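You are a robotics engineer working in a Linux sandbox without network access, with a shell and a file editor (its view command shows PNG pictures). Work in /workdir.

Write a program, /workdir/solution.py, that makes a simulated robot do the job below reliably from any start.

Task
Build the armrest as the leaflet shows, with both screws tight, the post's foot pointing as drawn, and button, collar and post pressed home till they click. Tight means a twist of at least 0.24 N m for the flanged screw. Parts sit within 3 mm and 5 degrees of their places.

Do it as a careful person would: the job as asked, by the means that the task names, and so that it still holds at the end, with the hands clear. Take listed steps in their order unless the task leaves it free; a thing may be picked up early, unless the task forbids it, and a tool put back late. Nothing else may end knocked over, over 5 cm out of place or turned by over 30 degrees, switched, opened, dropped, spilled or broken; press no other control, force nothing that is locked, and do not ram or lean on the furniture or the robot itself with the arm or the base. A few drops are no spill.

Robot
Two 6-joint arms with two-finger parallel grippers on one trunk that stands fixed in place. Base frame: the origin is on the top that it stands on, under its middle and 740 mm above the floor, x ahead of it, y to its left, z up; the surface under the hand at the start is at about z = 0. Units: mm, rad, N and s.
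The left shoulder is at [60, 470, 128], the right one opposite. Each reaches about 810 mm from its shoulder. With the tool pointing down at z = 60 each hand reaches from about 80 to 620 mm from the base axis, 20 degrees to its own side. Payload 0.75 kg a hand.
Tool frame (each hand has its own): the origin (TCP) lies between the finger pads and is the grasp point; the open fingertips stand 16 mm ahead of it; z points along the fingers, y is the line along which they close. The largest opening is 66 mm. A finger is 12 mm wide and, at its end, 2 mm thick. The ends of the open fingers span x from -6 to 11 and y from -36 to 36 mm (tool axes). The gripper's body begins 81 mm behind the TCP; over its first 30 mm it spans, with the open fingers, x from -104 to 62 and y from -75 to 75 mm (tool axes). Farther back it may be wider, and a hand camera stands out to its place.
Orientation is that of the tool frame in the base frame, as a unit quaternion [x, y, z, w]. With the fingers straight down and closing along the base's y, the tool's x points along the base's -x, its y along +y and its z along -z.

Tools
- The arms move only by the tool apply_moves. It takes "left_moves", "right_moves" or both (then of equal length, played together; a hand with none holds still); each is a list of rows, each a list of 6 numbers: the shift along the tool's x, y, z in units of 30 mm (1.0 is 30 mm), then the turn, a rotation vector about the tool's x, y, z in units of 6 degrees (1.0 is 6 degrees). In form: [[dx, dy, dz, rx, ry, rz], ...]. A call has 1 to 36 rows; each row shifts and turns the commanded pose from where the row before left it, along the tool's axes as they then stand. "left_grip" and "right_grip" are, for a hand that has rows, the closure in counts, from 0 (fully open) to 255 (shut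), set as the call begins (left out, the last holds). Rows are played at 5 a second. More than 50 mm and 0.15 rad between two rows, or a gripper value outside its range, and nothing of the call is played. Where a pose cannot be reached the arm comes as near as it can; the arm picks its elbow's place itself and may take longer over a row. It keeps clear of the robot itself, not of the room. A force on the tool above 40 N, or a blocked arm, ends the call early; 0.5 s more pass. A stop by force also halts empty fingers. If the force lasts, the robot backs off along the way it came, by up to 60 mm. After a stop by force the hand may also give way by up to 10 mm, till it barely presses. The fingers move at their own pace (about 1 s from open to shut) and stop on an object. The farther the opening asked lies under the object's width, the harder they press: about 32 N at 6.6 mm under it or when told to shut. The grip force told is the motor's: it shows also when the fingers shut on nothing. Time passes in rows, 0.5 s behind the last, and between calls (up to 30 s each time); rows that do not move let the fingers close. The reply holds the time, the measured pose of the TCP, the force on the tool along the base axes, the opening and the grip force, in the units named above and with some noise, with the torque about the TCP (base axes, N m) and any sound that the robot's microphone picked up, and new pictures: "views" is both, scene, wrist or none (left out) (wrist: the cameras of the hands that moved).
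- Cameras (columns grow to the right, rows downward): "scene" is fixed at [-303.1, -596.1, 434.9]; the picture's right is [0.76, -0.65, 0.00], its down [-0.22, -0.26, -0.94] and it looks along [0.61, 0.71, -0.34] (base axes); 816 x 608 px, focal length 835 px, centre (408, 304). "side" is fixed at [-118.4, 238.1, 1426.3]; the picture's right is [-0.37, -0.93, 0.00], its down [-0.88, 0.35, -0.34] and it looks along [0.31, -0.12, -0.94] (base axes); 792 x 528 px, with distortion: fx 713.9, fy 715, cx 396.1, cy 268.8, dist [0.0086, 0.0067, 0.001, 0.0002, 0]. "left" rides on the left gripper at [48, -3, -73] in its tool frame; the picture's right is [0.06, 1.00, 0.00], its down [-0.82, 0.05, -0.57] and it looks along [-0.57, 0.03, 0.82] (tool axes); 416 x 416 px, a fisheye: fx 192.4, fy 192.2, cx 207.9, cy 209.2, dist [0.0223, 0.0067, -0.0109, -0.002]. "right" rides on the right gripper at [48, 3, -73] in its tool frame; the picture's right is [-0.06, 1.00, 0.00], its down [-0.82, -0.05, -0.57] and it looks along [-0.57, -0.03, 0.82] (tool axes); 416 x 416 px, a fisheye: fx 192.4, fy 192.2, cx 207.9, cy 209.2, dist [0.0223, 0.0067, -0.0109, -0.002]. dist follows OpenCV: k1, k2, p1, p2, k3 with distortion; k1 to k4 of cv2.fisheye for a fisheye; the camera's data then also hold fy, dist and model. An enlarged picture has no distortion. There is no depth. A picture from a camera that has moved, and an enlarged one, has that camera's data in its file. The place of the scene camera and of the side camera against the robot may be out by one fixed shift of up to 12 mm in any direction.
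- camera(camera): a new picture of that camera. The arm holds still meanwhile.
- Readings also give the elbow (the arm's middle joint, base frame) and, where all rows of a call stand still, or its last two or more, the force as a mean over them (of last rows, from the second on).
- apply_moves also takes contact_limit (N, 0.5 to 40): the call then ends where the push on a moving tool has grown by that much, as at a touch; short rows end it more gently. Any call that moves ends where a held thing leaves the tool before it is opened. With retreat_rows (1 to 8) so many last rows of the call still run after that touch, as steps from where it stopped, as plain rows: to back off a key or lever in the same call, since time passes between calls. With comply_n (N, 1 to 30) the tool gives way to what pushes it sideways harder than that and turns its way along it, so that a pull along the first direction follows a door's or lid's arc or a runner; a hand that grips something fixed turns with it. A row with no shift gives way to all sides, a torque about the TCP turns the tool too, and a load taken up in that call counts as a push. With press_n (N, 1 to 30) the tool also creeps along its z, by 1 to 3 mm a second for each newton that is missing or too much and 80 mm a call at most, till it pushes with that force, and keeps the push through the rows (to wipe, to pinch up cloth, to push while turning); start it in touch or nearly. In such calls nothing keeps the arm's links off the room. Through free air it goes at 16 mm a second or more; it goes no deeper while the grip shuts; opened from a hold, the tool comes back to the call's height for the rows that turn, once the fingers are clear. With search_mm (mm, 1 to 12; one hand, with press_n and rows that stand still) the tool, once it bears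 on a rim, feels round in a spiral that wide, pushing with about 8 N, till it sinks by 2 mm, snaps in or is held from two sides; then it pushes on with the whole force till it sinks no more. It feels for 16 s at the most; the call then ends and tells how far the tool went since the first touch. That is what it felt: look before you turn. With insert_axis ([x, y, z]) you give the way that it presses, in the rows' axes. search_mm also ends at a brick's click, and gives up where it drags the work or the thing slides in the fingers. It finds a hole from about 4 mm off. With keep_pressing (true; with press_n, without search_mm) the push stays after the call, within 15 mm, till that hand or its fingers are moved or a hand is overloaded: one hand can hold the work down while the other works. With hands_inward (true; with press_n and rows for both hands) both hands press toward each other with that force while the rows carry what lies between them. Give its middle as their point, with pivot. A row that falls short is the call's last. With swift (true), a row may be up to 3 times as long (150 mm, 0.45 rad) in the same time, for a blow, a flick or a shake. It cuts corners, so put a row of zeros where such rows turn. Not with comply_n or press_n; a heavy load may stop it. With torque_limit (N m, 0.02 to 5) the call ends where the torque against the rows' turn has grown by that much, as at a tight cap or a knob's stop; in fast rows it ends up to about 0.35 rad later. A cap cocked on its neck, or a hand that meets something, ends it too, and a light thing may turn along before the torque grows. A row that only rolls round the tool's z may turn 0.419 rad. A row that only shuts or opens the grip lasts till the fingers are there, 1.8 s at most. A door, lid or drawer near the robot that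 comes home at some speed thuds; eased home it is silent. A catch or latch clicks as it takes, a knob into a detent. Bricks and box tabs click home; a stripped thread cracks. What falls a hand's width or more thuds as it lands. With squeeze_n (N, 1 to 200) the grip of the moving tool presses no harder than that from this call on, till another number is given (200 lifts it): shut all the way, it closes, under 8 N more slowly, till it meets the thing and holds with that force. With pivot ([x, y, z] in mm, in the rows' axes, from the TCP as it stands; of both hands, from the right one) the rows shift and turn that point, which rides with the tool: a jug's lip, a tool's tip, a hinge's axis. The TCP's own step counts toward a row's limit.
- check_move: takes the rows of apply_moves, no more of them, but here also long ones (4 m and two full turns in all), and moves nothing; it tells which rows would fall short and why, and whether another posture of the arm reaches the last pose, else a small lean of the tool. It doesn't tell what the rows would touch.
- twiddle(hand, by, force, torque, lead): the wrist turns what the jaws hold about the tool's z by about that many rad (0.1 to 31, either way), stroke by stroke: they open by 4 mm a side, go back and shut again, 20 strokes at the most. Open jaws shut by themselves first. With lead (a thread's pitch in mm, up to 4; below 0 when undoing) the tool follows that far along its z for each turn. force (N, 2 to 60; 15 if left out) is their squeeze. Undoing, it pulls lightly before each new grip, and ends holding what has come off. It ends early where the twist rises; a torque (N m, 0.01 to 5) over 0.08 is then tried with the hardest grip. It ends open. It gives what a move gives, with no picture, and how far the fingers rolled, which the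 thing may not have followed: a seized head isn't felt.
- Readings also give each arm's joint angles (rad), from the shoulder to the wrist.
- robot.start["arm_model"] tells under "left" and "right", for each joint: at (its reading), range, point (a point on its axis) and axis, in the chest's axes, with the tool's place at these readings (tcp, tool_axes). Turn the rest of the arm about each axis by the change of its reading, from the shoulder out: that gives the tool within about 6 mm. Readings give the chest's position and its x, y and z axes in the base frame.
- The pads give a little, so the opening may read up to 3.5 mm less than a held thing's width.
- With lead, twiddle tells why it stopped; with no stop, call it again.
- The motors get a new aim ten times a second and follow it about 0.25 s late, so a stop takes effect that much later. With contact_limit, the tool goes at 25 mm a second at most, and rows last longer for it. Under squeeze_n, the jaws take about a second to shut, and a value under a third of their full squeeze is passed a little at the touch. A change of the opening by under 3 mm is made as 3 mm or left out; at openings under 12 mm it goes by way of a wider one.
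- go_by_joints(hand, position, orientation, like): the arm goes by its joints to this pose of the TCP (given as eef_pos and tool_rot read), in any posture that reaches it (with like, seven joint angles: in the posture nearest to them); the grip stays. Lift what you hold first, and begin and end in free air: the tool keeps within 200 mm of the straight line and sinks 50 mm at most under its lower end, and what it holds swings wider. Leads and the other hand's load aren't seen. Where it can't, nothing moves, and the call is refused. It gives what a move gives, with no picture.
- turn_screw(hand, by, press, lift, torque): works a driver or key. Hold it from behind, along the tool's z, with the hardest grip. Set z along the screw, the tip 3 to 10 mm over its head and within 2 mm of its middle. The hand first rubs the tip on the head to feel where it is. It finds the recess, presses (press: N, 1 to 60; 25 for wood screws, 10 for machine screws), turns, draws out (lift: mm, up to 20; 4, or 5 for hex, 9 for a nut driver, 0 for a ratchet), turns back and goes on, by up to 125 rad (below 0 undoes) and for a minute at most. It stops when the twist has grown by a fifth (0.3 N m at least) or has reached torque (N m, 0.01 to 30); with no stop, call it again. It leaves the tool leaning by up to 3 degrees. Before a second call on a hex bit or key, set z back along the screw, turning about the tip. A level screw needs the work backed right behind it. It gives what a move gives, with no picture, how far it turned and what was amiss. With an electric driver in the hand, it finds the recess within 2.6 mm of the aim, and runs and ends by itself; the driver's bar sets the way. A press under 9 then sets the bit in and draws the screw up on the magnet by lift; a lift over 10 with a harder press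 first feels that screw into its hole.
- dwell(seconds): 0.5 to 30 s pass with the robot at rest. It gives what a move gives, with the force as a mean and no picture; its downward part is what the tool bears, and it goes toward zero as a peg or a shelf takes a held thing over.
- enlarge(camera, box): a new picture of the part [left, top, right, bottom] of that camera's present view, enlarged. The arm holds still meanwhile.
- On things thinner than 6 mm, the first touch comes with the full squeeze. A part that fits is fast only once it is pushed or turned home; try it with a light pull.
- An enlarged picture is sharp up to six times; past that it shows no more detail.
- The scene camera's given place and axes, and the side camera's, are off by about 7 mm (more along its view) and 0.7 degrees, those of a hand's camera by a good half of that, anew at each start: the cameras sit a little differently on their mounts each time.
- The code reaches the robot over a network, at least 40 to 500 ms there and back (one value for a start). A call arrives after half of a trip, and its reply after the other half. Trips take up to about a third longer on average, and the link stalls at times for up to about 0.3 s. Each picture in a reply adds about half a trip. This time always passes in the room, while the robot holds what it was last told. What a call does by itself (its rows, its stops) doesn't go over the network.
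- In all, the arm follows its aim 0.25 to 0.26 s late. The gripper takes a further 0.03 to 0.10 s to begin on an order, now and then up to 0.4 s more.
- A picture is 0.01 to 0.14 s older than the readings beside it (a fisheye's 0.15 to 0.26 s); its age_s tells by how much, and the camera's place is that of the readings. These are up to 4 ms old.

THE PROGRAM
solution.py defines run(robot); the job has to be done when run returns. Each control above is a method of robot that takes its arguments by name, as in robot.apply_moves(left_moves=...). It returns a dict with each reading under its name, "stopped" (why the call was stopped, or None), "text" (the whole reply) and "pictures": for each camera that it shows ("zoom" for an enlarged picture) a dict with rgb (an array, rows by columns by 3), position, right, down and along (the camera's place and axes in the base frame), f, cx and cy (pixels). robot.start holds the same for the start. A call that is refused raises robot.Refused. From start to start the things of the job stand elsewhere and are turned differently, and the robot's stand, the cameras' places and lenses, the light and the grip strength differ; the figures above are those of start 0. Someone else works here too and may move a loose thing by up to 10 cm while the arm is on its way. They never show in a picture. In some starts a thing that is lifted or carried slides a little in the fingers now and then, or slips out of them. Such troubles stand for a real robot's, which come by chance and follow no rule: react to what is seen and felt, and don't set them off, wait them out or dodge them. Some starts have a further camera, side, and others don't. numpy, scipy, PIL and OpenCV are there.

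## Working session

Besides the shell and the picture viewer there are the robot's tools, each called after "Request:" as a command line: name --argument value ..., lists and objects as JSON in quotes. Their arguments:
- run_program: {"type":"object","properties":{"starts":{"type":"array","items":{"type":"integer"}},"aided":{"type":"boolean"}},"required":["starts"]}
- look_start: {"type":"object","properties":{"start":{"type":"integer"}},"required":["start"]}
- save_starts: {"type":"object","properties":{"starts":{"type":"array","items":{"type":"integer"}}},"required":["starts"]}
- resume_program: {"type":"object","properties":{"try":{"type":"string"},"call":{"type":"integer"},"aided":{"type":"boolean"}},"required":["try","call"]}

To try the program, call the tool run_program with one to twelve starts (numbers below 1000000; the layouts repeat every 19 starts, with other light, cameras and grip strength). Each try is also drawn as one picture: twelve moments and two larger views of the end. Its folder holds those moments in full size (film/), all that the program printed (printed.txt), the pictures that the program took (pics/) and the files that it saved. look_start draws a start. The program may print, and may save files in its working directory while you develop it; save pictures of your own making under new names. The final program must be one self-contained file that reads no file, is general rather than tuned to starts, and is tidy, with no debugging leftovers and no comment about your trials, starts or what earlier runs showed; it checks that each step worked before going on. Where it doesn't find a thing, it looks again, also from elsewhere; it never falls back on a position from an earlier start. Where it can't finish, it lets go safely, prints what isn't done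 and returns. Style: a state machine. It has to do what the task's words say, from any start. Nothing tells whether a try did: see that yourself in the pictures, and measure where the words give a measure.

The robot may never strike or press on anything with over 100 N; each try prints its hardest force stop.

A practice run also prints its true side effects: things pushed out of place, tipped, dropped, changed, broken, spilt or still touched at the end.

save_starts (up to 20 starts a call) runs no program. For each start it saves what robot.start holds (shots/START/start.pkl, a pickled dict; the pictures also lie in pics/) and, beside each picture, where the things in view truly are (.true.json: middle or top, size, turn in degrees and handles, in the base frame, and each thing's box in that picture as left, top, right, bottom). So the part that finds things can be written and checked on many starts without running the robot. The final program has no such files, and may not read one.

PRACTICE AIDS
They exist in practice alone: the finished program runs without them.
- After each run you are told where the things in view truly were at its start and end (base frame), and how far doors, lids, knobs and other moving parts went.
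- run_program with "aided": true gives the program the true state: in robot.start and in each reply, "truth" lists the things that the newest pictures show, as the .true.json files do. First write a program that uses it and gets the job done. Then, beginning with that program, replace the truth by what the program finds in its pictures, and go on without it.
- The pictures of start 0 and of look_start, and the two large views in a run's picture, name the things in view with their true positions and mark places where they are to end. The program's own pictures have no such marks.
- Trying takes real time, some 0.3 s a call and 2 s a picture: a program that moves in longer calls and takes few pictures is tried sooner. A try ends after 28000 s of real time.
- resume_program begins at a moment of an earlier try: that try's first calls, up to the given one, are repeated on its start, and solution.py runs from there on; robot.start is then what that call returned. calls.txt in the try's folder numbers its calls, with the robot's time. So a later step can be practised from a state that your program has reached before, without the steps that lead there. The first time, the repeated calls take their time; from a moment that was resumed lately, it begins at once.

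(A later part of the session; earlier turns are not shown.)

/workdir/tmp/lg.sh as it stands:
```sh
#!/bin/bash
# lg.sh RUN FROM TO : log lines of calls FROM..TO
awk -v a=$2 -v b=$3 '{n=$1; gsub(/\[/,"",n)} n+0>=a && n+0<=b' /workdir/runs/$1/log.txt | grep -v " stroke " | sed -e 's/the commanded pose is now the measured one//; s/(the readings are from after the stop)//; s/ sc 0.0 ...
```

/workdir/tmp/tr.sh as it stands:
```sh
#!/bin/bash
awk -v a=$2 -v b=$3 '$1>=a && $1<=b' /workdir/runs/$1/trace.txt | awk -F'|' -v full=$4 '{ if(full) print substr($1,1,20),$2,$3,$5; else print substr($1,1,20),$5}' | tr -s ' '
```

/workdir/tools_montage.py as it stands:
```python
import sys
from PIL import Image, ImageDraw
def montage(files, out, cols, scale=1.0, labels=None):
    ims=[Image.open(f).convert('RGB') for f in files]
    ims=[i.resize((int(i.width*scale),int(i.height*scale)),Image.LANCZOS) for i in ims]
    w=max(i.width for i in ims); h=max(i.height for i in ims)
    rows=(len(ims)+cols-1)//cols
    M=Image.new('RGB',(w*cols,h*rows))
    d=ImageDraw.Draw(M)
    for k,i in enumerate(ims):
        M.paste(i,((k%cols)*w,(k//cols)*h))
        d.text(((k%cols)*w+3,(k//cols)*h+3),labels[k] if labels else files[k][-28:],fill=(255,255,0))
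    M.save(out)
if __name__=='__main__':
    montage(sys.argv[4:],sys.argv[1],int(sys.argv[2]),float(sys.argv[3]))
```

```bash
cd /workdir; tmp/lg.sh 050_start3 765 835; echo; tmp/lg.sh 050_start4 545 598
```

```text
767 1244s inspect r post sh 0.99 n 508 sc 1.77 moved [0.7 1.3 1.3 4.0 -1.8 0.7] p [242.0 45.7 30.7] tilt 80 ERR [1.81 1.02 0.74] yaw -180 tilt 82 z -5.0 #101
767 1244s pick r post 20 4.12 18.76 34
771 1248s inspect r post sh 0.98 n 684 sc 1.52 moved [-0.5 -1.1 -0.4 -3.8 1.9 -0.6] p [241.5 44.6 30.3] tilt 82 ERR [1.31 -0.12 0.33] yaw -180 tilt 82 z -5.0 #102
771 1248s pick r post 20 8.11 3.20 34
775 1252s inspect r post sh 1.00 n 512 sc 1.81 moved [0.7 1.4 0.6 4.6 -2.5 0.7] p [242.2 46.0 31.0] tilt 80 ERR [1.97 1.31 0.97] yaw -180 tilt 82 z -5.0 #103
775 1252s pick r post 20 5.13 18.39 34
779 1256s inspect r post sh 0.97 n 681 sc 1.52 moved [-0.6 -1.4 -0.8 -4.5 2.5 -0.7] p [241.6 44.6 30.2] tilt 82 ERR [1.40 -0.08 0.19] yaw -180 tilt 82 z -5.0 #104
779 1256s pick r post 20 8.11 3.15 34
783 1260s inspect r post sh 0.97 n 496 sc 1.77 moved [0.5 1.2 0.8 4.2 -2.2 0.7] p [242.1 45.9 31.0] tilt 80 ERR [1.90 1.14 0.98] yaw -180 tilt 82 z -5.0 #105
783 1260s pick r post 20 4.74 18.52 34
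787 1264s inspect r post sh 0.97 n 677 sc 1.52 moved [-0.6 -1.2 -0.7 -4.2 2.2 -0.7] p [241.5 44.6 30.3] tilt 82 ERR [1.34 -0.10 0.28] yaw -180 tilt 82 z -5.0 #106
787 1264s pick r post 20 8.11 3.17 34
791 1267s inspect r post sh 0.99 n 649 sc 1.72 moved [-0.14 0.26 0.34 1.09 0.03 0.14] p [241.4 44.9 30.6] tilt 82 ERR [1.21 0.16 0.61] yaw -180 tilt 82 z -5.0 #107
797 1276s at grasp r [-0.45 -0.44 -0.70] [2.0 3.7 2.6]
799 1278s closed r 19.60 32.50 20
804 1288s hold r post sh 0.98 n 552 moved [0.12 -0.15 -0.94 0.09 0.17 -0.04] p [495.1 -376.3 52.6] tilt 89 ERR [0.07 -0.25 -0.42] yaw 2 tilt 89 z 28.0 #108
806 1292s put r post [-2.4 -0.6 0.0] [0.20 0.60 -0.40]
816 1304s large  post sh 0.96 n 655 sc 1.68 moved  p [498.1 -375.4 21.5] tilt 88 ERR [-0.02 -0.37 -0.55] yaw 31 tilt 88 z -4.0 #109
816 TROUBLE POST Trouble: the post could not be taken ['run', 'do_post', 'mount', 'set_in', 'fetch']
818 1308s pick r post 20 15.50 13.14 34
822 1312s inspect r post sh 0.99 n 690 sc 1.68 moved [-0.56 0.43 -0.80 0.11 0.10 -0.08] p [497.5 -375.0 21.3] tilt 88 ERR [-0.58 0.07 -0.68] yaw 31 tilt 88 z -4.0 #110
825 1317s at grasp r [0.77 0.29 -0.40] [-1.30 0.30 2.00]
827 1320s closed r 19.60 32.80 20
828 1322s leave r 72.91 8.51 28
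833 1329s refit r collar sh 0.88 n 202 moved [0.04 0.04 -0.05 -0.00 -0.00 -0.07] p [399.5 35.4 138.6] tilt 0 ERR [0.43 0.02 -0.36] yaw 90 tilt 0 z 130.0 #111
833 1329s hold r post sh 0.98 n 265 moved [-0.3 2.8 -0.7 3.1 -0.0 1.2] p [440.8 39.1 249.0] tilt 3 ERR [0.65 1.30 1.04] yaw -90 tilt 3 z 169.0 #112

545 891s large  screwdriver sh 0.89 n 837 sc 1.57 moved  p [214.9 -352.0 14.2] tilt 89 ERR [-4.9 -1.1 1.2] yaw -39 tilt 79 z -12.0 #70
545 891s state  SPRING
545 891s pick r spring 11 19.31 6.29 25
549 901s inspect r spring sh 1.00 n 106 sc 1.67 moved [-0.1 0.5 1.3 1.8 2.7 -0.2] p [375.3 55.4 12.9] tilt 3 ERR [-0.29 0.07 -0.10] yaw -119 tilt 0 z 0.0 #71
556 910s at grasp r [0.36 0.46 0.37] [0.00 -0.10 1.60]
558 911s closed r 9.60 33.00 11
559 913s leave r 20.08 1.64 19
564 918s refit r sleeve sh 0.79 n 568 moved [-0.56 -0.15 -0.27 0.10 -0.01 0.44] p [291.1 -20.4 91.9] tilt 0 ERR [-0.21 0.86 -0.14] yaw 90 tilt 0 z 42.0 #72
564 918s hold r spring sh 0.96 n 47 moved [0.7 -1.1 0.0 -3.8 -2.1 -0.0] p [290.8 -74.1 112.7] tilt 3 ERR [-0.28 0.16 -0.28] yaw -115 tilt 1 z 100.0 #73
567 922s refit r sleeve sh 0.87 n 80 moved [0.48 0.03 0.01 -0.02 0.03 -0.12] p [291.5 -20.4 91.9] tilt 0 ERR [0.26 0.89 -0.13] yaw 90 tilt 0 z 42.0 #74
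567 922s hold r spring sh 0.94 n 48 moved [0.08 0.16 -0.01 0.53 -0.35 0.00] p [289.8 -73.1 85.0] tilt 2 ERR [0.71 0.21 -0.95] yaw -115 tilt 2 z 72.0 #75
569 925s lowered r 0.21 [-1.40 -0.80 1.40] [-0.7 -1.9 -9.8]
574 928s confirm r spring sh 0.00 n 0 moved [0.00 0.00 0.00 0.00 0.00 0.00] p [291.0 -73.3 63.7] tilt 0 ERR [86.9 -1.4 57.7] yaw -19 tilt 90 z 0.0 #76
574 TROUBLE SPRING Trouble: the spring is not in its place ['run', 'do_spring', 'mount', 'set_in', 'confirm']
588 946s examine r [361.7 -169.8 10.0] 2.00  #77
592 951s examine r [204.7 -73.2 10.0] 3.00 spr1:1.07 spr0:0.90 ERR [1.3 1.7 -3.8] yaw -19 tilt 90 z 0.0 #78
596 955s examine r [204.7 -73.2 10.0] 3.00 spr1:1.24 spr1:1.16 spr0:1.01 spr0:0.94 ERR [1.1 2.2 -3.9] yaw -19 tilt 90 z 0.0 #79
596 TROUBLE SPRING Trouble: no hand can take the spring as it lies ['run', 'do_spring', 'mount', 'set_in', 'fetch', 'rearrange']
```

```bash
cd /workdir; tmp/tr.sh 050_start4 564 575 1; ls runs/050_start4/film | tr '\n' ' '; python tools_montage.py tmp/a.png 1 0.8 runs/050_start4/n075_hold.jpg runs/050_start4/n076_confirm.jpg runs/050_start4/n079_examine.jpg
```

```text
565 r 7 move dq -21 15 92 88 -114 -94 a-q -5 -0 6 11 -4 -18 [289.9 -72.9 72.4] [1.0 2.0 3.3] 0.09 9.6
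566 r 1 study dq -0 0 0 -0 -0 -2 a-q -5 -1 5 11 -4 -16 [289.9 -73.1 72.1] [1.1 1.3 2.9] 0.11 9.6
568 r 1 settle dq -9 5 -0 17 -0 -12 a-q -1 -3 5 4 -4 -6 [291.5 -72.6 71.0] [0.5 1.4 2.2] 0.03 9.4
569 r 4 lower dq -1 31 2 -3 0 -0 a-q -1 -0 3 7 -4 -6 [290.3 -75.3 55.9] [-1.40 -0.80 1.40] 0.00 9.4
570 r 1 release dq -0 2 0 3 0 2 a-q -0 -2 2 4 -5 -7 [288.8 -73.5 69.2] [-0.83 -0.90 1.43] 0.02 19.4
571 r 7 back_off dq -39 -68 -40 -31 117 22 a-q -2 -44 -4 7 -6 -10 [296.9 -91.2 108.4] [-0.2 0.1 -3.6] -0.09 19.4
572 r 1 look dq -0 0 -2 0 2 0 a-q -2 -45 -2 7 -8 -10 [297.1 -91.2 108.9] [-0.7 0.3 -4.5] -0.08 19.4
575 l 1 free dq 0 0 -1 0 4 0 a-q 2 -18 -9 -2 0 -2 [330.9 383.6 235.0] [-0.80 0.60 -1.50] 0.03 32.4
00_0s.png 01_46s.png 02_84s.png 03_130s.png 04_183s.png 05_266s.png 06_372s.png 07_514s.png 08_704s.png 09_823s.png 10_961s.png 11_1122s.png 
```

View /workdir/tmp/a.png

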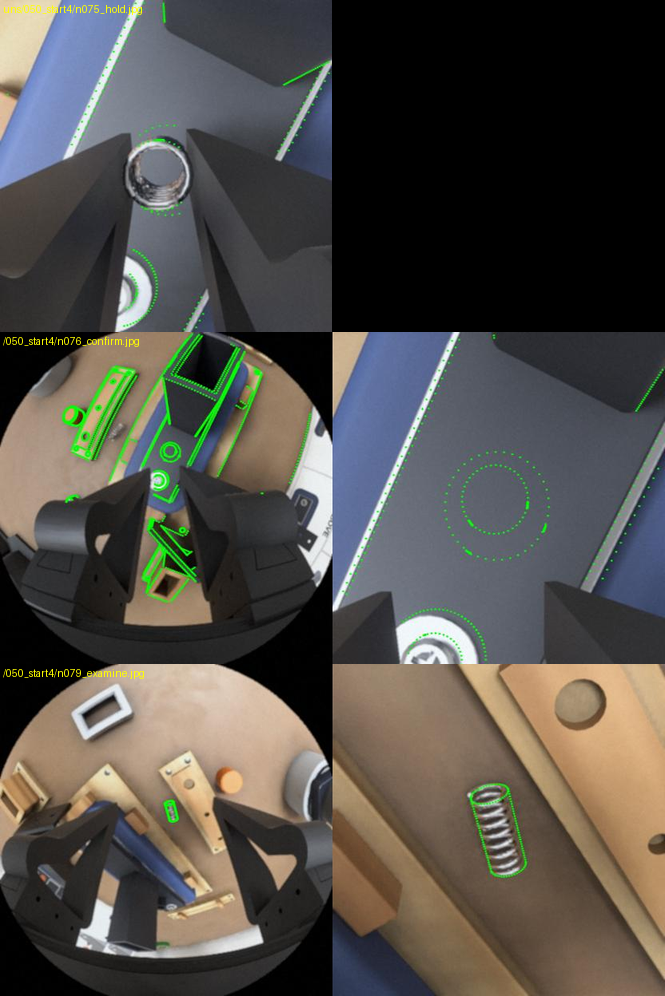

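```bash
cd /workdir; tmp/lg.sh 050_start10 142 175; tmp/tr.sh 050_start10 143 158; echo; tmp/lg.sh 050_start9 205 262; tmp/tr.sh 050_start9 226 236 1
```

```text
142 228s confirm l sleeve sh 0.88 n 990 moved [0.26 -0.92 -0.08 -0.28 -0.12 -0.20] p [392.8 -18.6 92.1] tilt 0 ERR [0.43 0.03 0.08] yaw -90 tilt 0 z 42.0 #27
142 228s refit l sleeve sh 0.90 n 1029 moved [0.23 -0.86 -0.04 -0.08 -0.03 -0.25] p [392.8 -18.5 92.1] tilt 0 ERR [0.40 0.09 0.12] yaw -90 tilt 0 z 42.0 #28
142 228s state  INSERT
142 228s pick r screw 10.80 1.56 26.63 18
147 242s inspect r screw sh 0.98 n 96 sc 1.94 moved [-0.28 -0.32 0.38 -1.46 0.08 0.06] p [293.4 -75.5 8.2] tilt 0 ERR [0.01 0.02 -0.82] yaw 71 tilt 0 z 0.0 #29
150 247s at grasp r [-0.71 -0.67 -1.98] [-2.6 -2.5 6.5]
152 250s closed r 0.00 25.50 10.80
166 267s examine r [376.9 -268.7 10.0] 2.00  #30
170 272s examine r [316.3 -82.1 10.0] 2.41 scr1:1.20 scr0:0.84 spr0:0.79 scr2:0.74 ERR [0.05 -1.63 0.62] yaw -176 tilt 57 z -8.0 #31
174 278s examine r [316.3 -82.1 10.0] 2.41 scr1:1.16 scr1:1.16 spr0:0.90 scr0:0.86 ERR [-0.48 -1.03 0.74] yaw -176 tilt 57 z -8.0 #32
174 TROUBLE INSERT Trouble: no hand can take the screw as it lies ['run', 'do_insert', 'mount', 'set_in', 'fetch', 'rearrange']
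143 l 18 drive [337.9 381.4 232.1] [5.7 -2.0 3.0] 0.02 38.8
144 r 13 drive [292.2 -74.4 56.8] [-4.5 -6.4 0.1] 0.04 18.4
145 r 1 look [292.3 -73.8 56.5] [-3.4 -5.7 0.1] 0.01 18.4
148 r 5 move [292.7 -77.0 29.1] [0.6 1.4 2.1] 0.00 18.4
149 r 5 move [292.9 -76.0 14.0] [0.7 1.3 3.4] 0.03 18.4
150 r 1 lower [292.7 -76.2 12.7] [-2.6 -2.5 6.5] 0.03 18.4
151 r 1 pick [293.4 -78.8 10.1] [-1.1 -2.1 4.3] 0.02 0.0
152 r 1 pick [293.4 -78.8 9.8] [-0.2 -1.2 2.2] 0.00 0.0
153 r 1 pick [293.8 -77.7 9.7] [1.3 0.5 2.1] 0.04 17.7
154 r 7 back_off [294.7 -77.2 54.1] [-0.6 -0.4 -4.0] 0.02 18.0
155 r 12 drive [285.0 -104.2 195.1] [-0.8 -0.7 -4.3] 0.02 66.0
156 r 1 look [285.0 -104.2 196.0] [-0.8 -0.8 -4.0] -0.02 66.0

216 276s examine r [103.0 -122.3 10.0] 2.00 scr2:1.84 scr0:1.78 scr1:1.09 spr0:0.83 ERR [-2.4 2.9 -2.0] yaw 54 tilt 180 z 0.0 #35
220 279s examine r [103.0 -122.3 10.0] 2.00 scr2:1.84 scr2:1.84 scr0:1.77 scr0:1.77 ERR [-2.4 2.9 -2.0] yaw 54 tilt 180 z 0.0 #36
224 283s examine r [103.0 -122.3 10.0] 2.00 scr2:1.86 scr2:1.86 scr2:1.85 scr0:1.81 ERR [-2.4 2.9 -2.0] yaw 54 tilt 180 z 0.0 #37
224 283s pick r screw 5.70 50.80 4.41 20
228 290s inspect r screw sh 0.51 n 88 sc 1.36 moved [-0.60 -1.89 1.78 -1.00 -0.09 -0.97] p [99.0 -125.8 8.8] tilt 179 ERR [-3.0 1.0 -0.2] yaw 54 tilt 180 z 0.0 #38
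233 296s at grasp r [-0.53 -0.32 -0.22] [-0.7 0.0 3.0]
  [234 apply_moves] stopped in row 1 (right hand): the force on the tool passed its limit at 40 N ;  None
234 TROUBLE INSERT Stopped: the right hand was stopped: stopped in row 1 (right hand): the force on the tool passed its limit at 40 N ;  ['run', 'do_insert', 'mount', 'set_in'
238 302s pick r screw 5.70 50.23 4.29 20
243 308s inspect r screw sh 0.77 n 122 sc 1.50 moved [4.3 -0.8 0.2 -0.4 -1.3 0.3] p [103.4 -126.6 9.0] tilt 179 ERR [1.38 0.17 0.04] yaw 54 tilt 180 z 0.0 #39
250 316s at grasp r [-0.17 0.38 -0.26] [1.9 2.8 -2.8]
252 318s closed r 3.40 33.10 5.70
258 330s hold r screw sh 0.88 n 92 moved [0.02 -1.41 -0.17 -0.14 -0.02 0.25] p [288.5 -119.8 39.5] tilt 85 ERR [0.42 -1.22 0.48] yaw 180 tilt 86 z 26.0 #40
260 333s put r screw [1.19 -0.49 0.39] [-0.7 0.3 3.6]
226 r 1 look dq -1 2 0 1 -2 -0 a-q -7 -3 6 7 2 -6 [129.8 -129.8 34.8] [0.8 1.1 2.1] 0.12 20.5
229 r 5 move dq 45 21 40 32 -52 -9 a-q 2 -6 7 9 -3 -1 [110.4 -129.1 19.3] [0.00 1.10 1.90] 0.12 20.5
230 r 5 move dq 30 14 22 28 -39 -12 a-q 6 -5 6 13 -6 -4 [98.9 -126.6 10.0] [1.9 1.0 3.4] 0.09 20.5
231 r 1 settle dq 5 2 2 5 -5 -2 a-q 3 -5 4 13 -2 -6 [97.1 -125.9 8.9] [0.8 1.1 3.0] 0.11 20.5
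232 r 1 settle dq 1 -11 2 2 -2 -5 a-q 2 -32 2 11 1 -2 [97.3 -124.8 12.0] [3.0 4.4 -1.7] 0.05 20.5
233 r 1 settle dq -0 6 1 1 -0 1 a-q 2 -2 1 10 1 9 [96.6 -125.6 10.0] [-0.7 0.0 3.0] 0.13 20.5
234 r 1 pick dq 0 -0 -0 4 1 6 a-q 0 0 0 0 0 0 [96.2 -125.0 10.6] [0.3 -0.5 4.3] 0.02 3.4
235 l 1 free dq 0 0 0 0 0 0 a-q 3 -9 -15 -1 2 8 [335.1 380.4 236.2] [-0.30 0.20 0.50] 0.01 65.5
236 r 1 free dq -0 -0 1 5 -0 1 a-q 1 -19 -1 4 1 1 [96.0 -124.3 11.1] [0.6 0.2 -3.4] 0.03 3.4
```

```bash
cd /workdir; tmp/lg.sh 050_start9 145 215; echo; tmp/lg.sh 050_start9 625 690 | grep -v " turn "
```

```text
152 193s lowered l 0.24 [-5.2 6.4 1.7] [0.3 -0.0 -7.7]
157 196s confirm l sleeve sh 0.79 n 984 moved [0.53 -0.34 -0.25 -0.17 -0.16 0.08] p [350.8 86.4 91.7] tilt 0 ERR [-0.18 0.46 -0.25] yaw -90 tilt 0 z 42.0 #28
157 196s refit l sleeve sh 0.77 n 985 moved [0.53 -0.55 0.03 -0.02 -0.01 0.17] p [350.8 86.1 92.0] tilt 0 ERR [-0.19 0.26 0.03] yaw -90 tilt 0 z 42.0 #29
157 196s state  INSERT
157 196s pick r screw 20 8.32 1.76 34
162 208s inspect r screw sh 0.00 n 0 moved [0.00 -0.00 -0.13 -0.79 -1.48 -0.00] p [194.7 -144.2 8.0] tilt 0 ERR [-0.15 0.48 -1.00] yaw 110 tilt 0 z 0.0 #30
174 221s examine r [104.8 -126.6 10.0] 2.00 scr0:1.91 scr2:1.85 scr1:1.76 spr1:0.73 ERR [3.3 -2.8 -1.4] yaw 52 tilt 180 z 0.0 #31
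178 224s examine r [104.8 -126.6 10.0] 2.00 scr2:1.84 scr2:1.83 scr0:1.83 scr0:1.83 ERR [-1.6 4.1 -2.4] yaw 52 tilt 180 z 0.0 #32
182 228s examine r [104.8 -126.6 10.0] 2.00 scr2:1.85 scr2:1.85 scr2:1.85 scr0:1.85 ERR [-0.68 1.72 -1.37] yaw 52 tilt 180 z 0.0 #33
182 228s pick r screw 5.70 50.70 4.37 20
186 236s inspect r screw sh 0.73 n 120 sc 1.39 moved [-3.2 0.3 -0.9 -2.0 -2.2 2.6] p [98.2 -123.8 6.8] tilt 178 ERR [-3.8 2.0 -2.2] yaw 52 tilt 180 z 0.0 #34
190 241s at grasp r [-0.80 -0.15 -0.86] [0.3 0.0 2.2]
192 243s closed r 15.30 33.20 5.70

630 931s refit r screw sh 0.99 n 146 moved [0.45 1.70 0.00 -0.00 -0.01 0.00] p [351.8 172.4 46.8] tilt 0 ERR [0.04 0.55 -0.17] yaw -89 tilt 0 z 39.0 #77
630 931s hold r screwdriver sh 0.78 n 310 moved [-0.8 -1.3 -0.5 2.0 1.5 -0.6] p [342.8 156.0 177.2] tilt 11 ERR [-3.8 4.1 -2.8] yaw 60 tilt 92 z 76.0 #78
633 934s refit r screw sh 0.98 n 132 moved [-0.19 -0.08 -0.00 -0.00 -0.01 0.00] p [351.6 172.4 46.8] tilt 0 ERR [-0.14 0.48 -0.17] yaw -89 tilt 0 z 39.0 #79
633 934s hold r screwdriver sh 0.71 n 134 moved [0.9 -4.5 9.3 -1.0 -0.8 -0.3] p [342.5 149.3 171.8] tilt 11 ERR [-2.1 -0.6 6.8] yaw 46 tilt 89 z 62.0 #80
641 943s felt r -5.62 [0.6 -1.6 9.6]
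653 960s refit r screw sh 0.98 n 106 moved [0.33 0.27 0.00 0.00 -0.01 0.00] p [352.0 172.6 46.6] tilt 0 ERR [0.19 0.74 -0.42] yaw -102 tilt 0 z 39.0 #81
653 960s hold r screwdriver sh 0.72 n 104 moved [-3.3 2.3 -0.4 2.2 2.8 0.6] p [339.0 158.0 162.6] tilt 12 ERR [-3.6 3.1 -0.4] yaw 63 tilt 93 z 59.0 #82
659 967s felt r -1.40 [3.0 0.7 11.1]
673 987s refit r screw sh 0.93 n 44 moved [-1.12 -0.16 0.00 -0.00 -0.00 0.00] p [350.9 172.5 46.4] tilt 0 ERR [0.08 0.58 -0.60] yaw -127 tilt 0 z 39.0 #83
673 987s hold r screwdriver sh 0.84 n 83 moved [-3.6 5.8 -1.1 3.9 2.9 1.7] p [338.4 160.0 164.4] tilt 15 ERR [-3.2 5.1 -4.6] yaw 67 tilt 94 z 65.0 #84
673 TROUBLE TIGHTEN Trouble: the screwdriver has swung in the fingers ['run', 'do_tighten', 'tighten', 'sight_tip']
679 995s hold r screwdriver sh 0.66 n 182 moved [1.2 2.8 1.0 0.3 0.5 2.3] p [331.5 -220.5 36.4] tilt 77 ERR [5.4 0.4 -7.6] yaw -6 tilt 20 z 12.0 #85
682 1000s put r screwdriver [-0.03 1.68 0.53] [-3.2 0.1 9.0]
```

```bash
cd /workdir; ls; wc -l dev/*.py
```

```text
build.py
dev
pics
runs
shots
solution.py
start0
tmp
tools_montage.py
    98 dev/aid.py
    40 dev/ba2.py
    45 dev/basic.py
    29 dev/fake.py
    26 dev/fl.py
    76 dev/m_cell.py
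   186 dev/m_find.py
   104 dev/m_geom.py
   409 dev/m_hand.py
   165 dev/m_job.py
    90 dev/m_kin.py
    77 dev/m_move.py
   152 dev/m_parts.py
   204 dev/m_plan.py
   164 dev/m_screw.py
   214 dev/m_shapes.py
   257 dev/m_skill.py
   136 dev/m_stock.py
   406 dev/m_vision.py
   226 dev/m_work.py
    31 dev/mover.py
    73 dev/param.py
    29 dev/sv.py
    23 dev/trace.py
    36 dev/util.py
  3296 total
```

```bash
cd /workdir; cat dev/m_kin.py dev/m_parts.py
```

```text
from m_geom import *


# ---------------------------------------------------------------------------
# Kinematics of one arm: waist, shoulder, elbow, forearm roll, wrist pitch, wrist roll
# ---------------------------------------------------------------------------
def rot_y(a):
    c, s = math.cos(a), math.sin(a)
    return np.array([[c, 0, s], [0, 1, 0], [-s, 0, c]])


def rot_z(a):
    c, s = math.cos(a), math.sin(a)
    return np.array([[c, -s, 0], [s, c, 0], [0, 0, 1]])


def wrapped(a):
    return (a + math.pi) % (2 * math.pi) - math.pi


class Chain:
    """Joint angles are kept right-handed about the links, whichever way the motors count."""
    JOINTS = [0, 1, 3, 4, 5, 6]
    INWARD = 1.34       # how far the waist turns toward the trunk

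    def __init__(self, model, chest):
        points = np.array(model["point"])
        mirror = np.sign(model["axis"][0][2])
        self.signs = vec(mirror, 1, 1, mirror, 1, mirror)
        self.limits = np.sort(np.array(model["range"])[self.JOINTS] * self.signs[:, None], 1)
        self.shoulder = points[1] + chest
        self.limits[0, int(self.shoulder[1] < 0)] = -math.copysign(self.INWARD, self.shoulder[1])
        upper = points[3] - points[1]
        self.upper = np.linalg.norm(upper)
        self.fore = np.linalg.norm(points[5] - points[3])
        self.hand = np.linalg.norm(model["tcp"] - points[5])
        self.crank = math.atan2(math.hypot(upper[0], upper[1]), upper[2]) - model["at"][1]

    def allows(self, q, margin):
        margins = margin * vec(0.3, 1, 1, 1, 1, 1) if margin > 0 else margin
        return bool(np.all((q > self.limits[:, 0] + margins) & (q < self.limits[:, 1] - margins)))

    def strain(self, points):
        """How awkward it is to work at each of these points on the bench: 0 at a handy distance, infinite out of reach."""
        ahead, across = (points - self.shoulder).T[:2]
        far = np.hypot(ahead, across)
        strain = np.interp(far, (250, 330, 450, 590), (16, 0, 0, 21), np.inf, np.inf)
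        return np.where(np.abs(np.arctan2(across, ahead)) < self.INWARD - 0.06, strain, np.inf)

    def links(self, q):
        """Elbow, wrist, the axes of all joints and the tool's pose."""
        base = rot_z(q[0])
        elbow = self.shoulder + self.upper * (base @ rot_y(q[1] + self.crank))[:, 2]
        fore = base @ rot_y(q[1] + q[2])
        wrist = elbow + self.fore * fore[:, 2]
        rolled = fore @ rot_z(q[3])
        R = rolled @ rot_y(q[4]) @ rot_z(q[5])
        axes = np.array([EZ, base[:, 1], base[:, 1], fore[:, 2], rolled[:, 1], R[:, 2]])
        return elbow, wrist, axes, pose(wrist + self.hand * R[:, 2], R)

    def forward(self, q):
        return self.links(q)[3]

    def jacobian(self, q):
        elbow, wrist, axes, T = self.links(q)
        levers = T[:3, 3] - np.array([self.shoulder, self.shoulder, elbow, wrist, wrist, wrist])
        return np.c_[cross(axes, levers), axes].T

    def solutions(self, T, margin=0.0):
        """The elbow-up joint angles that give this pose."""
        d = T[:3, 3] - self.hand * T[:3, 2] - self.shoulder
        level, far = math.hypot(d[0], d[1]), np.linalg.norm(d)
        if not 120 < far < self.upper + self.fore - 0.5:
            return []
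        line = math.atan2(level, d[2])
        lift = math.acos((self.upper ** 2 + far ** 2 - self.fore ** 2) / (2 * self.upper * far))
        drop = math.acos((self.fore ** 2 + far ** 2 - self.upper ** 2) / (2 * self.fore * far))
        waist, shoulder = math.atan2(d[1], d[0]), line - lift - self.crank
        M = (rot_z(waist) @ rot_y(line + drop)).T @ T[:3, :3]
        pitch = math.acos(np.clip(M[2, 2], -1, 1))
        found = []
        for s in (1, -1):
            q = vec(waist, shoulder, line + drop - shoulder, math.atan2(s * M[1, 2], s * M[0, 2]),
                    s * pitch, math.atan2(s * M[2, 1], -s * M[2, 0]))
            if self.allows(q, margin):
                found.append(q)
        return found

    def inverse(self, T, near, margin=0.0):
        return min(self.solutions(T, margin), key=lambda q: np.abs(q - near).sum(), default=None)
from m_shapes import *


# ---------------------------------------------------------------------------
# The parts: how each can be held, and how it can rest on the bench
# ---------------------------------------------------------------------------
class Grasp:
    """The tool's pose in a part's frame, with the width that the fingers close on.

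    With a `ledge`, the fingertips sink by that much more, till they rest on the part."""

    def __init__(self, point, axes, width, bite, cost, ledge=0.0):
        self.point, self.width, self.cost, self.ledge = vec(*point), width, cost, ledge
        self.tool = pose(self.point - axes @ (TIP - bite * EZ), axes)

    def least_cost(self, place):
        """What speaks against this grasp of a part in this place: chiefly how far the tool leans."""
        return self.cost + (math.degrees(math.acos(np.clip(-place[2, :3] @ self.tool[:3, 2], -1, 1))) / 25) ** 2


def pinches(point, width, bite, tilts, across=(EY, -EY), toward=-EZ, cost=0.0):
    """Grasps whose fingertips pass a point by `bite`, coming along `toward` or tilted from it."""
    return [Grasp(point, frame(about(y, tilt) @ toward, y), width, bite, cost) for y in across for tilt in tilts]


class Kind:
    """What is known of a sort of thing.

    `marks` are points inside it, by the colour that it has there. `rests` are the ways in which it lies still,
    the usual one first, and `topples` those from which it falls into one of them. A large thing is looked
    for at the heights `levels`, and may lean by about `lean` degrees. `pushes` hold the fingertips just over
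    its top, and `in_hand` is its shape with the edges stressed that matter while it is held. A `ragged`
    outline does not tell how far off the thing is. `gleams` are points of bright steel on its top."""

    def __init__(self, name, shape, marks=None, grasps=(), rests=(), turns=1, reversible=False, topples=(), levels=(),
                 lean=1.5, pushes=(), in_hand=None, ragged=False, gleams=None):
        self.name, self.shape, self.marks, self.grasps, self.round = name, shape, marks, grasps, turns > 2
        self.levels, self.lean, self.pushes, self.in_hand = levels, lean, pushes, in_hand or shape
        self.ragged, self.gleams = ragged, gleams
        rims = [(x + r * c, y + r * s, z) for x, y, z0, z1, r0, r1, _ in shape.limbs
                for z, r in np.linspace((z0, r0), (z1, r1), 2 + int((z1 - z0) / 9)) for c, s in ((1, 0), (0, 1), (-1, 0), (0, -1))]
        points = np.r_[shape.rows[:, :3], np.reshape(rims, (-1, 3)), np.zeros((int(not len(shape.rows)), 3))]
        self.points = points[::len(points) // 120 + 1]
        self.middle = (points.min(0) + points.max(0)) / 2
        self.radius = np.linalg.norm(points - self.middle, axis=1).max()
        self.twins = [pose(R=about(EZ, 360 * k / turns)) for k in range(turns)]
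        if reversible:
            self.twins += [pose(2 * self.middle[2] * EZ, about(EX, 180)) @ twin for twin in self.twins]
        self.rests, self.topples = ([pose(vec(*-(R @ self.middle)[:2], -(points @ R[2]).min()), R) for R in turned]
                                    for turned in (rests, topples))

    def alike(self, T):
        """All poses that look the same as this one."""
        return [T @ twin for twin in self.twins]

    def nearest(self, T, wanted):
        """The pose that looks the same as T and is turned least from the wanted one."""
        best = max(self.alike(T), key=lambda option: np.sum(option[:3, :3] * wanted[:3, :3]))
        if self.round:
            best[:3, :3] = turn_onto(wanted[:3, 2], best[:3, 2]) @ wanted[:3, :3]
        return best

    def resting(self, T):
        """The pose near T in which the thing lies flat on a known level, or T if it seems propped."""
        ups = [(rest @ twin)[2, :3] for rest in self.rests for twin in self.twins]
        if self.round:
            ups = [about(EZ, heading(T[2]) - heading(up)) @ up for up in ups]
        up = T[:3, :3] @ max(ups, key=lambda up: up @ T[2, :3])
        middle = apply(T, self.middle)
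        flat = pose(middle, turn_onto(up, EZ)) @ pose(-middle) @ T
        drop = min((level - apply(flat, self.points)[:, 2].min() for level in LEVELS), key=abs)
        return shifted(flat, drop * EZ) if abs(drop) < 5 and angle(up, EZ) < (12 if self.radius < 20 else 5.5) else T


class Thing:
    def __init__(self, kind, T=None, fixed=False):
        self.kind, self.T = kind, T
        self.fixed = fixed          # whether it is furniture, or part of the armrest by now
        self.last = None            # where it was before it got lost

    @property
    def middle(self):
        return apply(self.T, self.kind.middle)

    def balls(self):
        return np.c_[apply(self.T, self.kind.points), np.zeros(len(self.kind.points))]

    def lose(self):
        if self.T is not None:
            self.last, self.T = self.middle, None


def tipped(*degrees, axis=EX):
    return [about(axis, d) for d in degrees]


def lattice(xs, ys, zs):
    return np.stack(np.meshgrid(xs, ys, zs, indexing="ij"), -1).reshape(-1, 3).astype(float)


def hoop(radius, zs, count=6):
    return np.array([about(EZ, 360 * k / count) @ (radius, 0, z) for k in range(count) for z in zs])


STEEP = (0, 10, -10, 20, -20, 30, -30, 40, -40, 48, -48, 60, -60)
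ALL_ROUND = STEEP + (75, -75, 90, -90, 105, -105, 120, -120, 135, -135, 150, -150, 180)

PLATE = Kind(
    "plate", strap_shape(2.0, 4, 102, 24), {"pale": lattice((-98, -69, -41, -14, 14, 41, 69, 98), (-18, 18), 2)},
    pinches((0, 0, 2), 48, 3, STEEP[:7], (EY,)) + pinches((0, 0, 2), 48, 0.6, (0,), (EY,), cost=4),
    tipped(0), 2, reversible=True, levels=(22, 0, 12, PAD_TOP, STUD_TOP))
SLEEVE = Kind(
    "sleeve", sleeve_shape(),
    {"dark": np.r_[lattice((-94, -70, -40, 40, 70, 94), (-15, 15), 5), lattice((-19, 19), (-9, 9), (50, 92))]},
    pinches((0, 0, 70), 31.2, 4, STEEP) + pinches((0, 0, 70), 51.2, 4, STEEP[5:], (EX, -EX), cost=3),
    tipped(0, 96, -96), levels=(0, 12, 22, 42, STUD_TOP))
SCREW = Kind(
    "screw", screw_shape(), {"grey": np.r_[hoop(8, [12.5]), lattice(0, 0, (2, 7, 15))]},
    pinches((0, 0, 12.6), 20, 3.6, STEEP, (EY,)) + pinches((0, 0, 5), 5.7, 2.5, (130, -135, 150, -150, 165, -165, 180), (EY,))
    + [Grasp((0, 0, 14.5), DOWN, 10.8, 0, 9, ledge=1.5)],
    tipped(0, 58, 180), 24, topples=tipped(85), gleams=hoop(8.5, [13], 20))
SPRING = Kind(
    "spring", spring_shape(), {"grey": hoop(3.8, (2, 9, 17, 24), 4)},
    pinches((0, 0, 18), 11, 2.5, ALL_ROUND[:17], (EY,)) + pinches((0, 0, 18), 11, 0.5, STEEP[7:], (EY,), cost=1),
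    tipped(0, 90), 24, reversible=True, ragged=True, gleams=np.r_[hoop(5.2, [25.5], 20), hoop(4.2, [25.5], 20)])
BUTTON = Kind(
    "button", button_shape(), {"orange": hoop(11, (3, 19))},
    pinches((0, 0, 12), 27, 4, ALL_ROUND, (EY,)), tipped(0, 180, 90), 24, pushes=pinches((0, 0, 26), 6, 0, STEEP[:7], (EY,)))
COLLAR = Kind(
    "collar", collar_shape(), {"grey": np.r_[lattice((-26, 26), (-15, 0, 15), (3, 15)), lattice((-9, 9), (-16, 16), (3, 15))]},
    pinches((0, 0, 9), 38.4, 4, ALL_ROUND, (EY,)) + pinches((0, 0, 9), 58.4, 4, ALL_ROUND, (EX,), cost=2)
    + pinches((0, 0, 15), 38.4, 2, STEEP[:9], (EY,), cost=6) + pinches((0, 0, 15), 58.4, 2, STEEP[:9], (EX,), cost=8),
    tipped(0, 180, 90) + tipped(90, axis=EY), 2, lean=3, pushes=pinches((0, 0, 21), 30, 0, STEEP[:7], (EY,)))
POST = Kind(
    "post", post_shape(), {"black": np.r_[lattice((-10, 10), 0, np.linspace(10, 144, 7)), lattice((-12, 12), (25, 50, 76), 152.5)]},
    [grasp for s in (1, -1) for height, tilts, cost in ((122, (-17, -8, -28), 0), (111, (-17, -28), 1.5), (95, (0, 17, -17), 1), (70, (0, 17, -17), 3))
     for grasp in pinches((0, 0, height), 20, 8, tilts, (s * EY,), -s * EX, cost)],
    tipped(88.5, -88.5, axis=EY) + tipped(95, 180), levels=(0, 14, 40), lean=6, pushes=pinches((0, 0, 159), 24, 0, STEEP[:9], (EX, -EX)))
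DRIVING = [grasp for height, bite, cost in ((170, 9, 0), (170, 5, 1), (155, 7, 1.5))
           for grasp in pinches((0, 0, height), 33.2, bite, (-20,), (EY,), -EX, cost)]
DRIVER = Kind(
    "screwdriver", driver_shape(),
    {"yellow": lattice(0, (-7, 7), (108, 116, 190, 196)), "black": lattice(0, (-9, 9), (135, 155, 175)), "grey": lattice(0, 0, (30, 60, 85))},
    DRIVING + [grasp for height, width in ((188, 34), (160, 33), (135, 29), (110, 27))
               for grasp in pinches((0, 0, height), width, 5, (0, 30, -30), (EY,), -EX, 2)],
    tipped(-88.5, axis=EY), 24, levels=(0, 14, 40), in_hand=driver_shape(0.3, 0.6, 1, 4))
LEAFLET = Kind(
    "leaflet", leaflet_shape(),
    {"white": np.r_[lattice(2, np.linspace(-203, 203, 9), 5), lattice(20, (-203, 203), 40)],
     "bench": np.r_[lattice(-9, np.linspace(-203, 203, 9), 0), lattice((0, 15), (-222, 222), 0)]}, rests=tipped(0))
PAD = Kind("pad", studs_shape())
STAND = Kind("stand", stand_shape())
```

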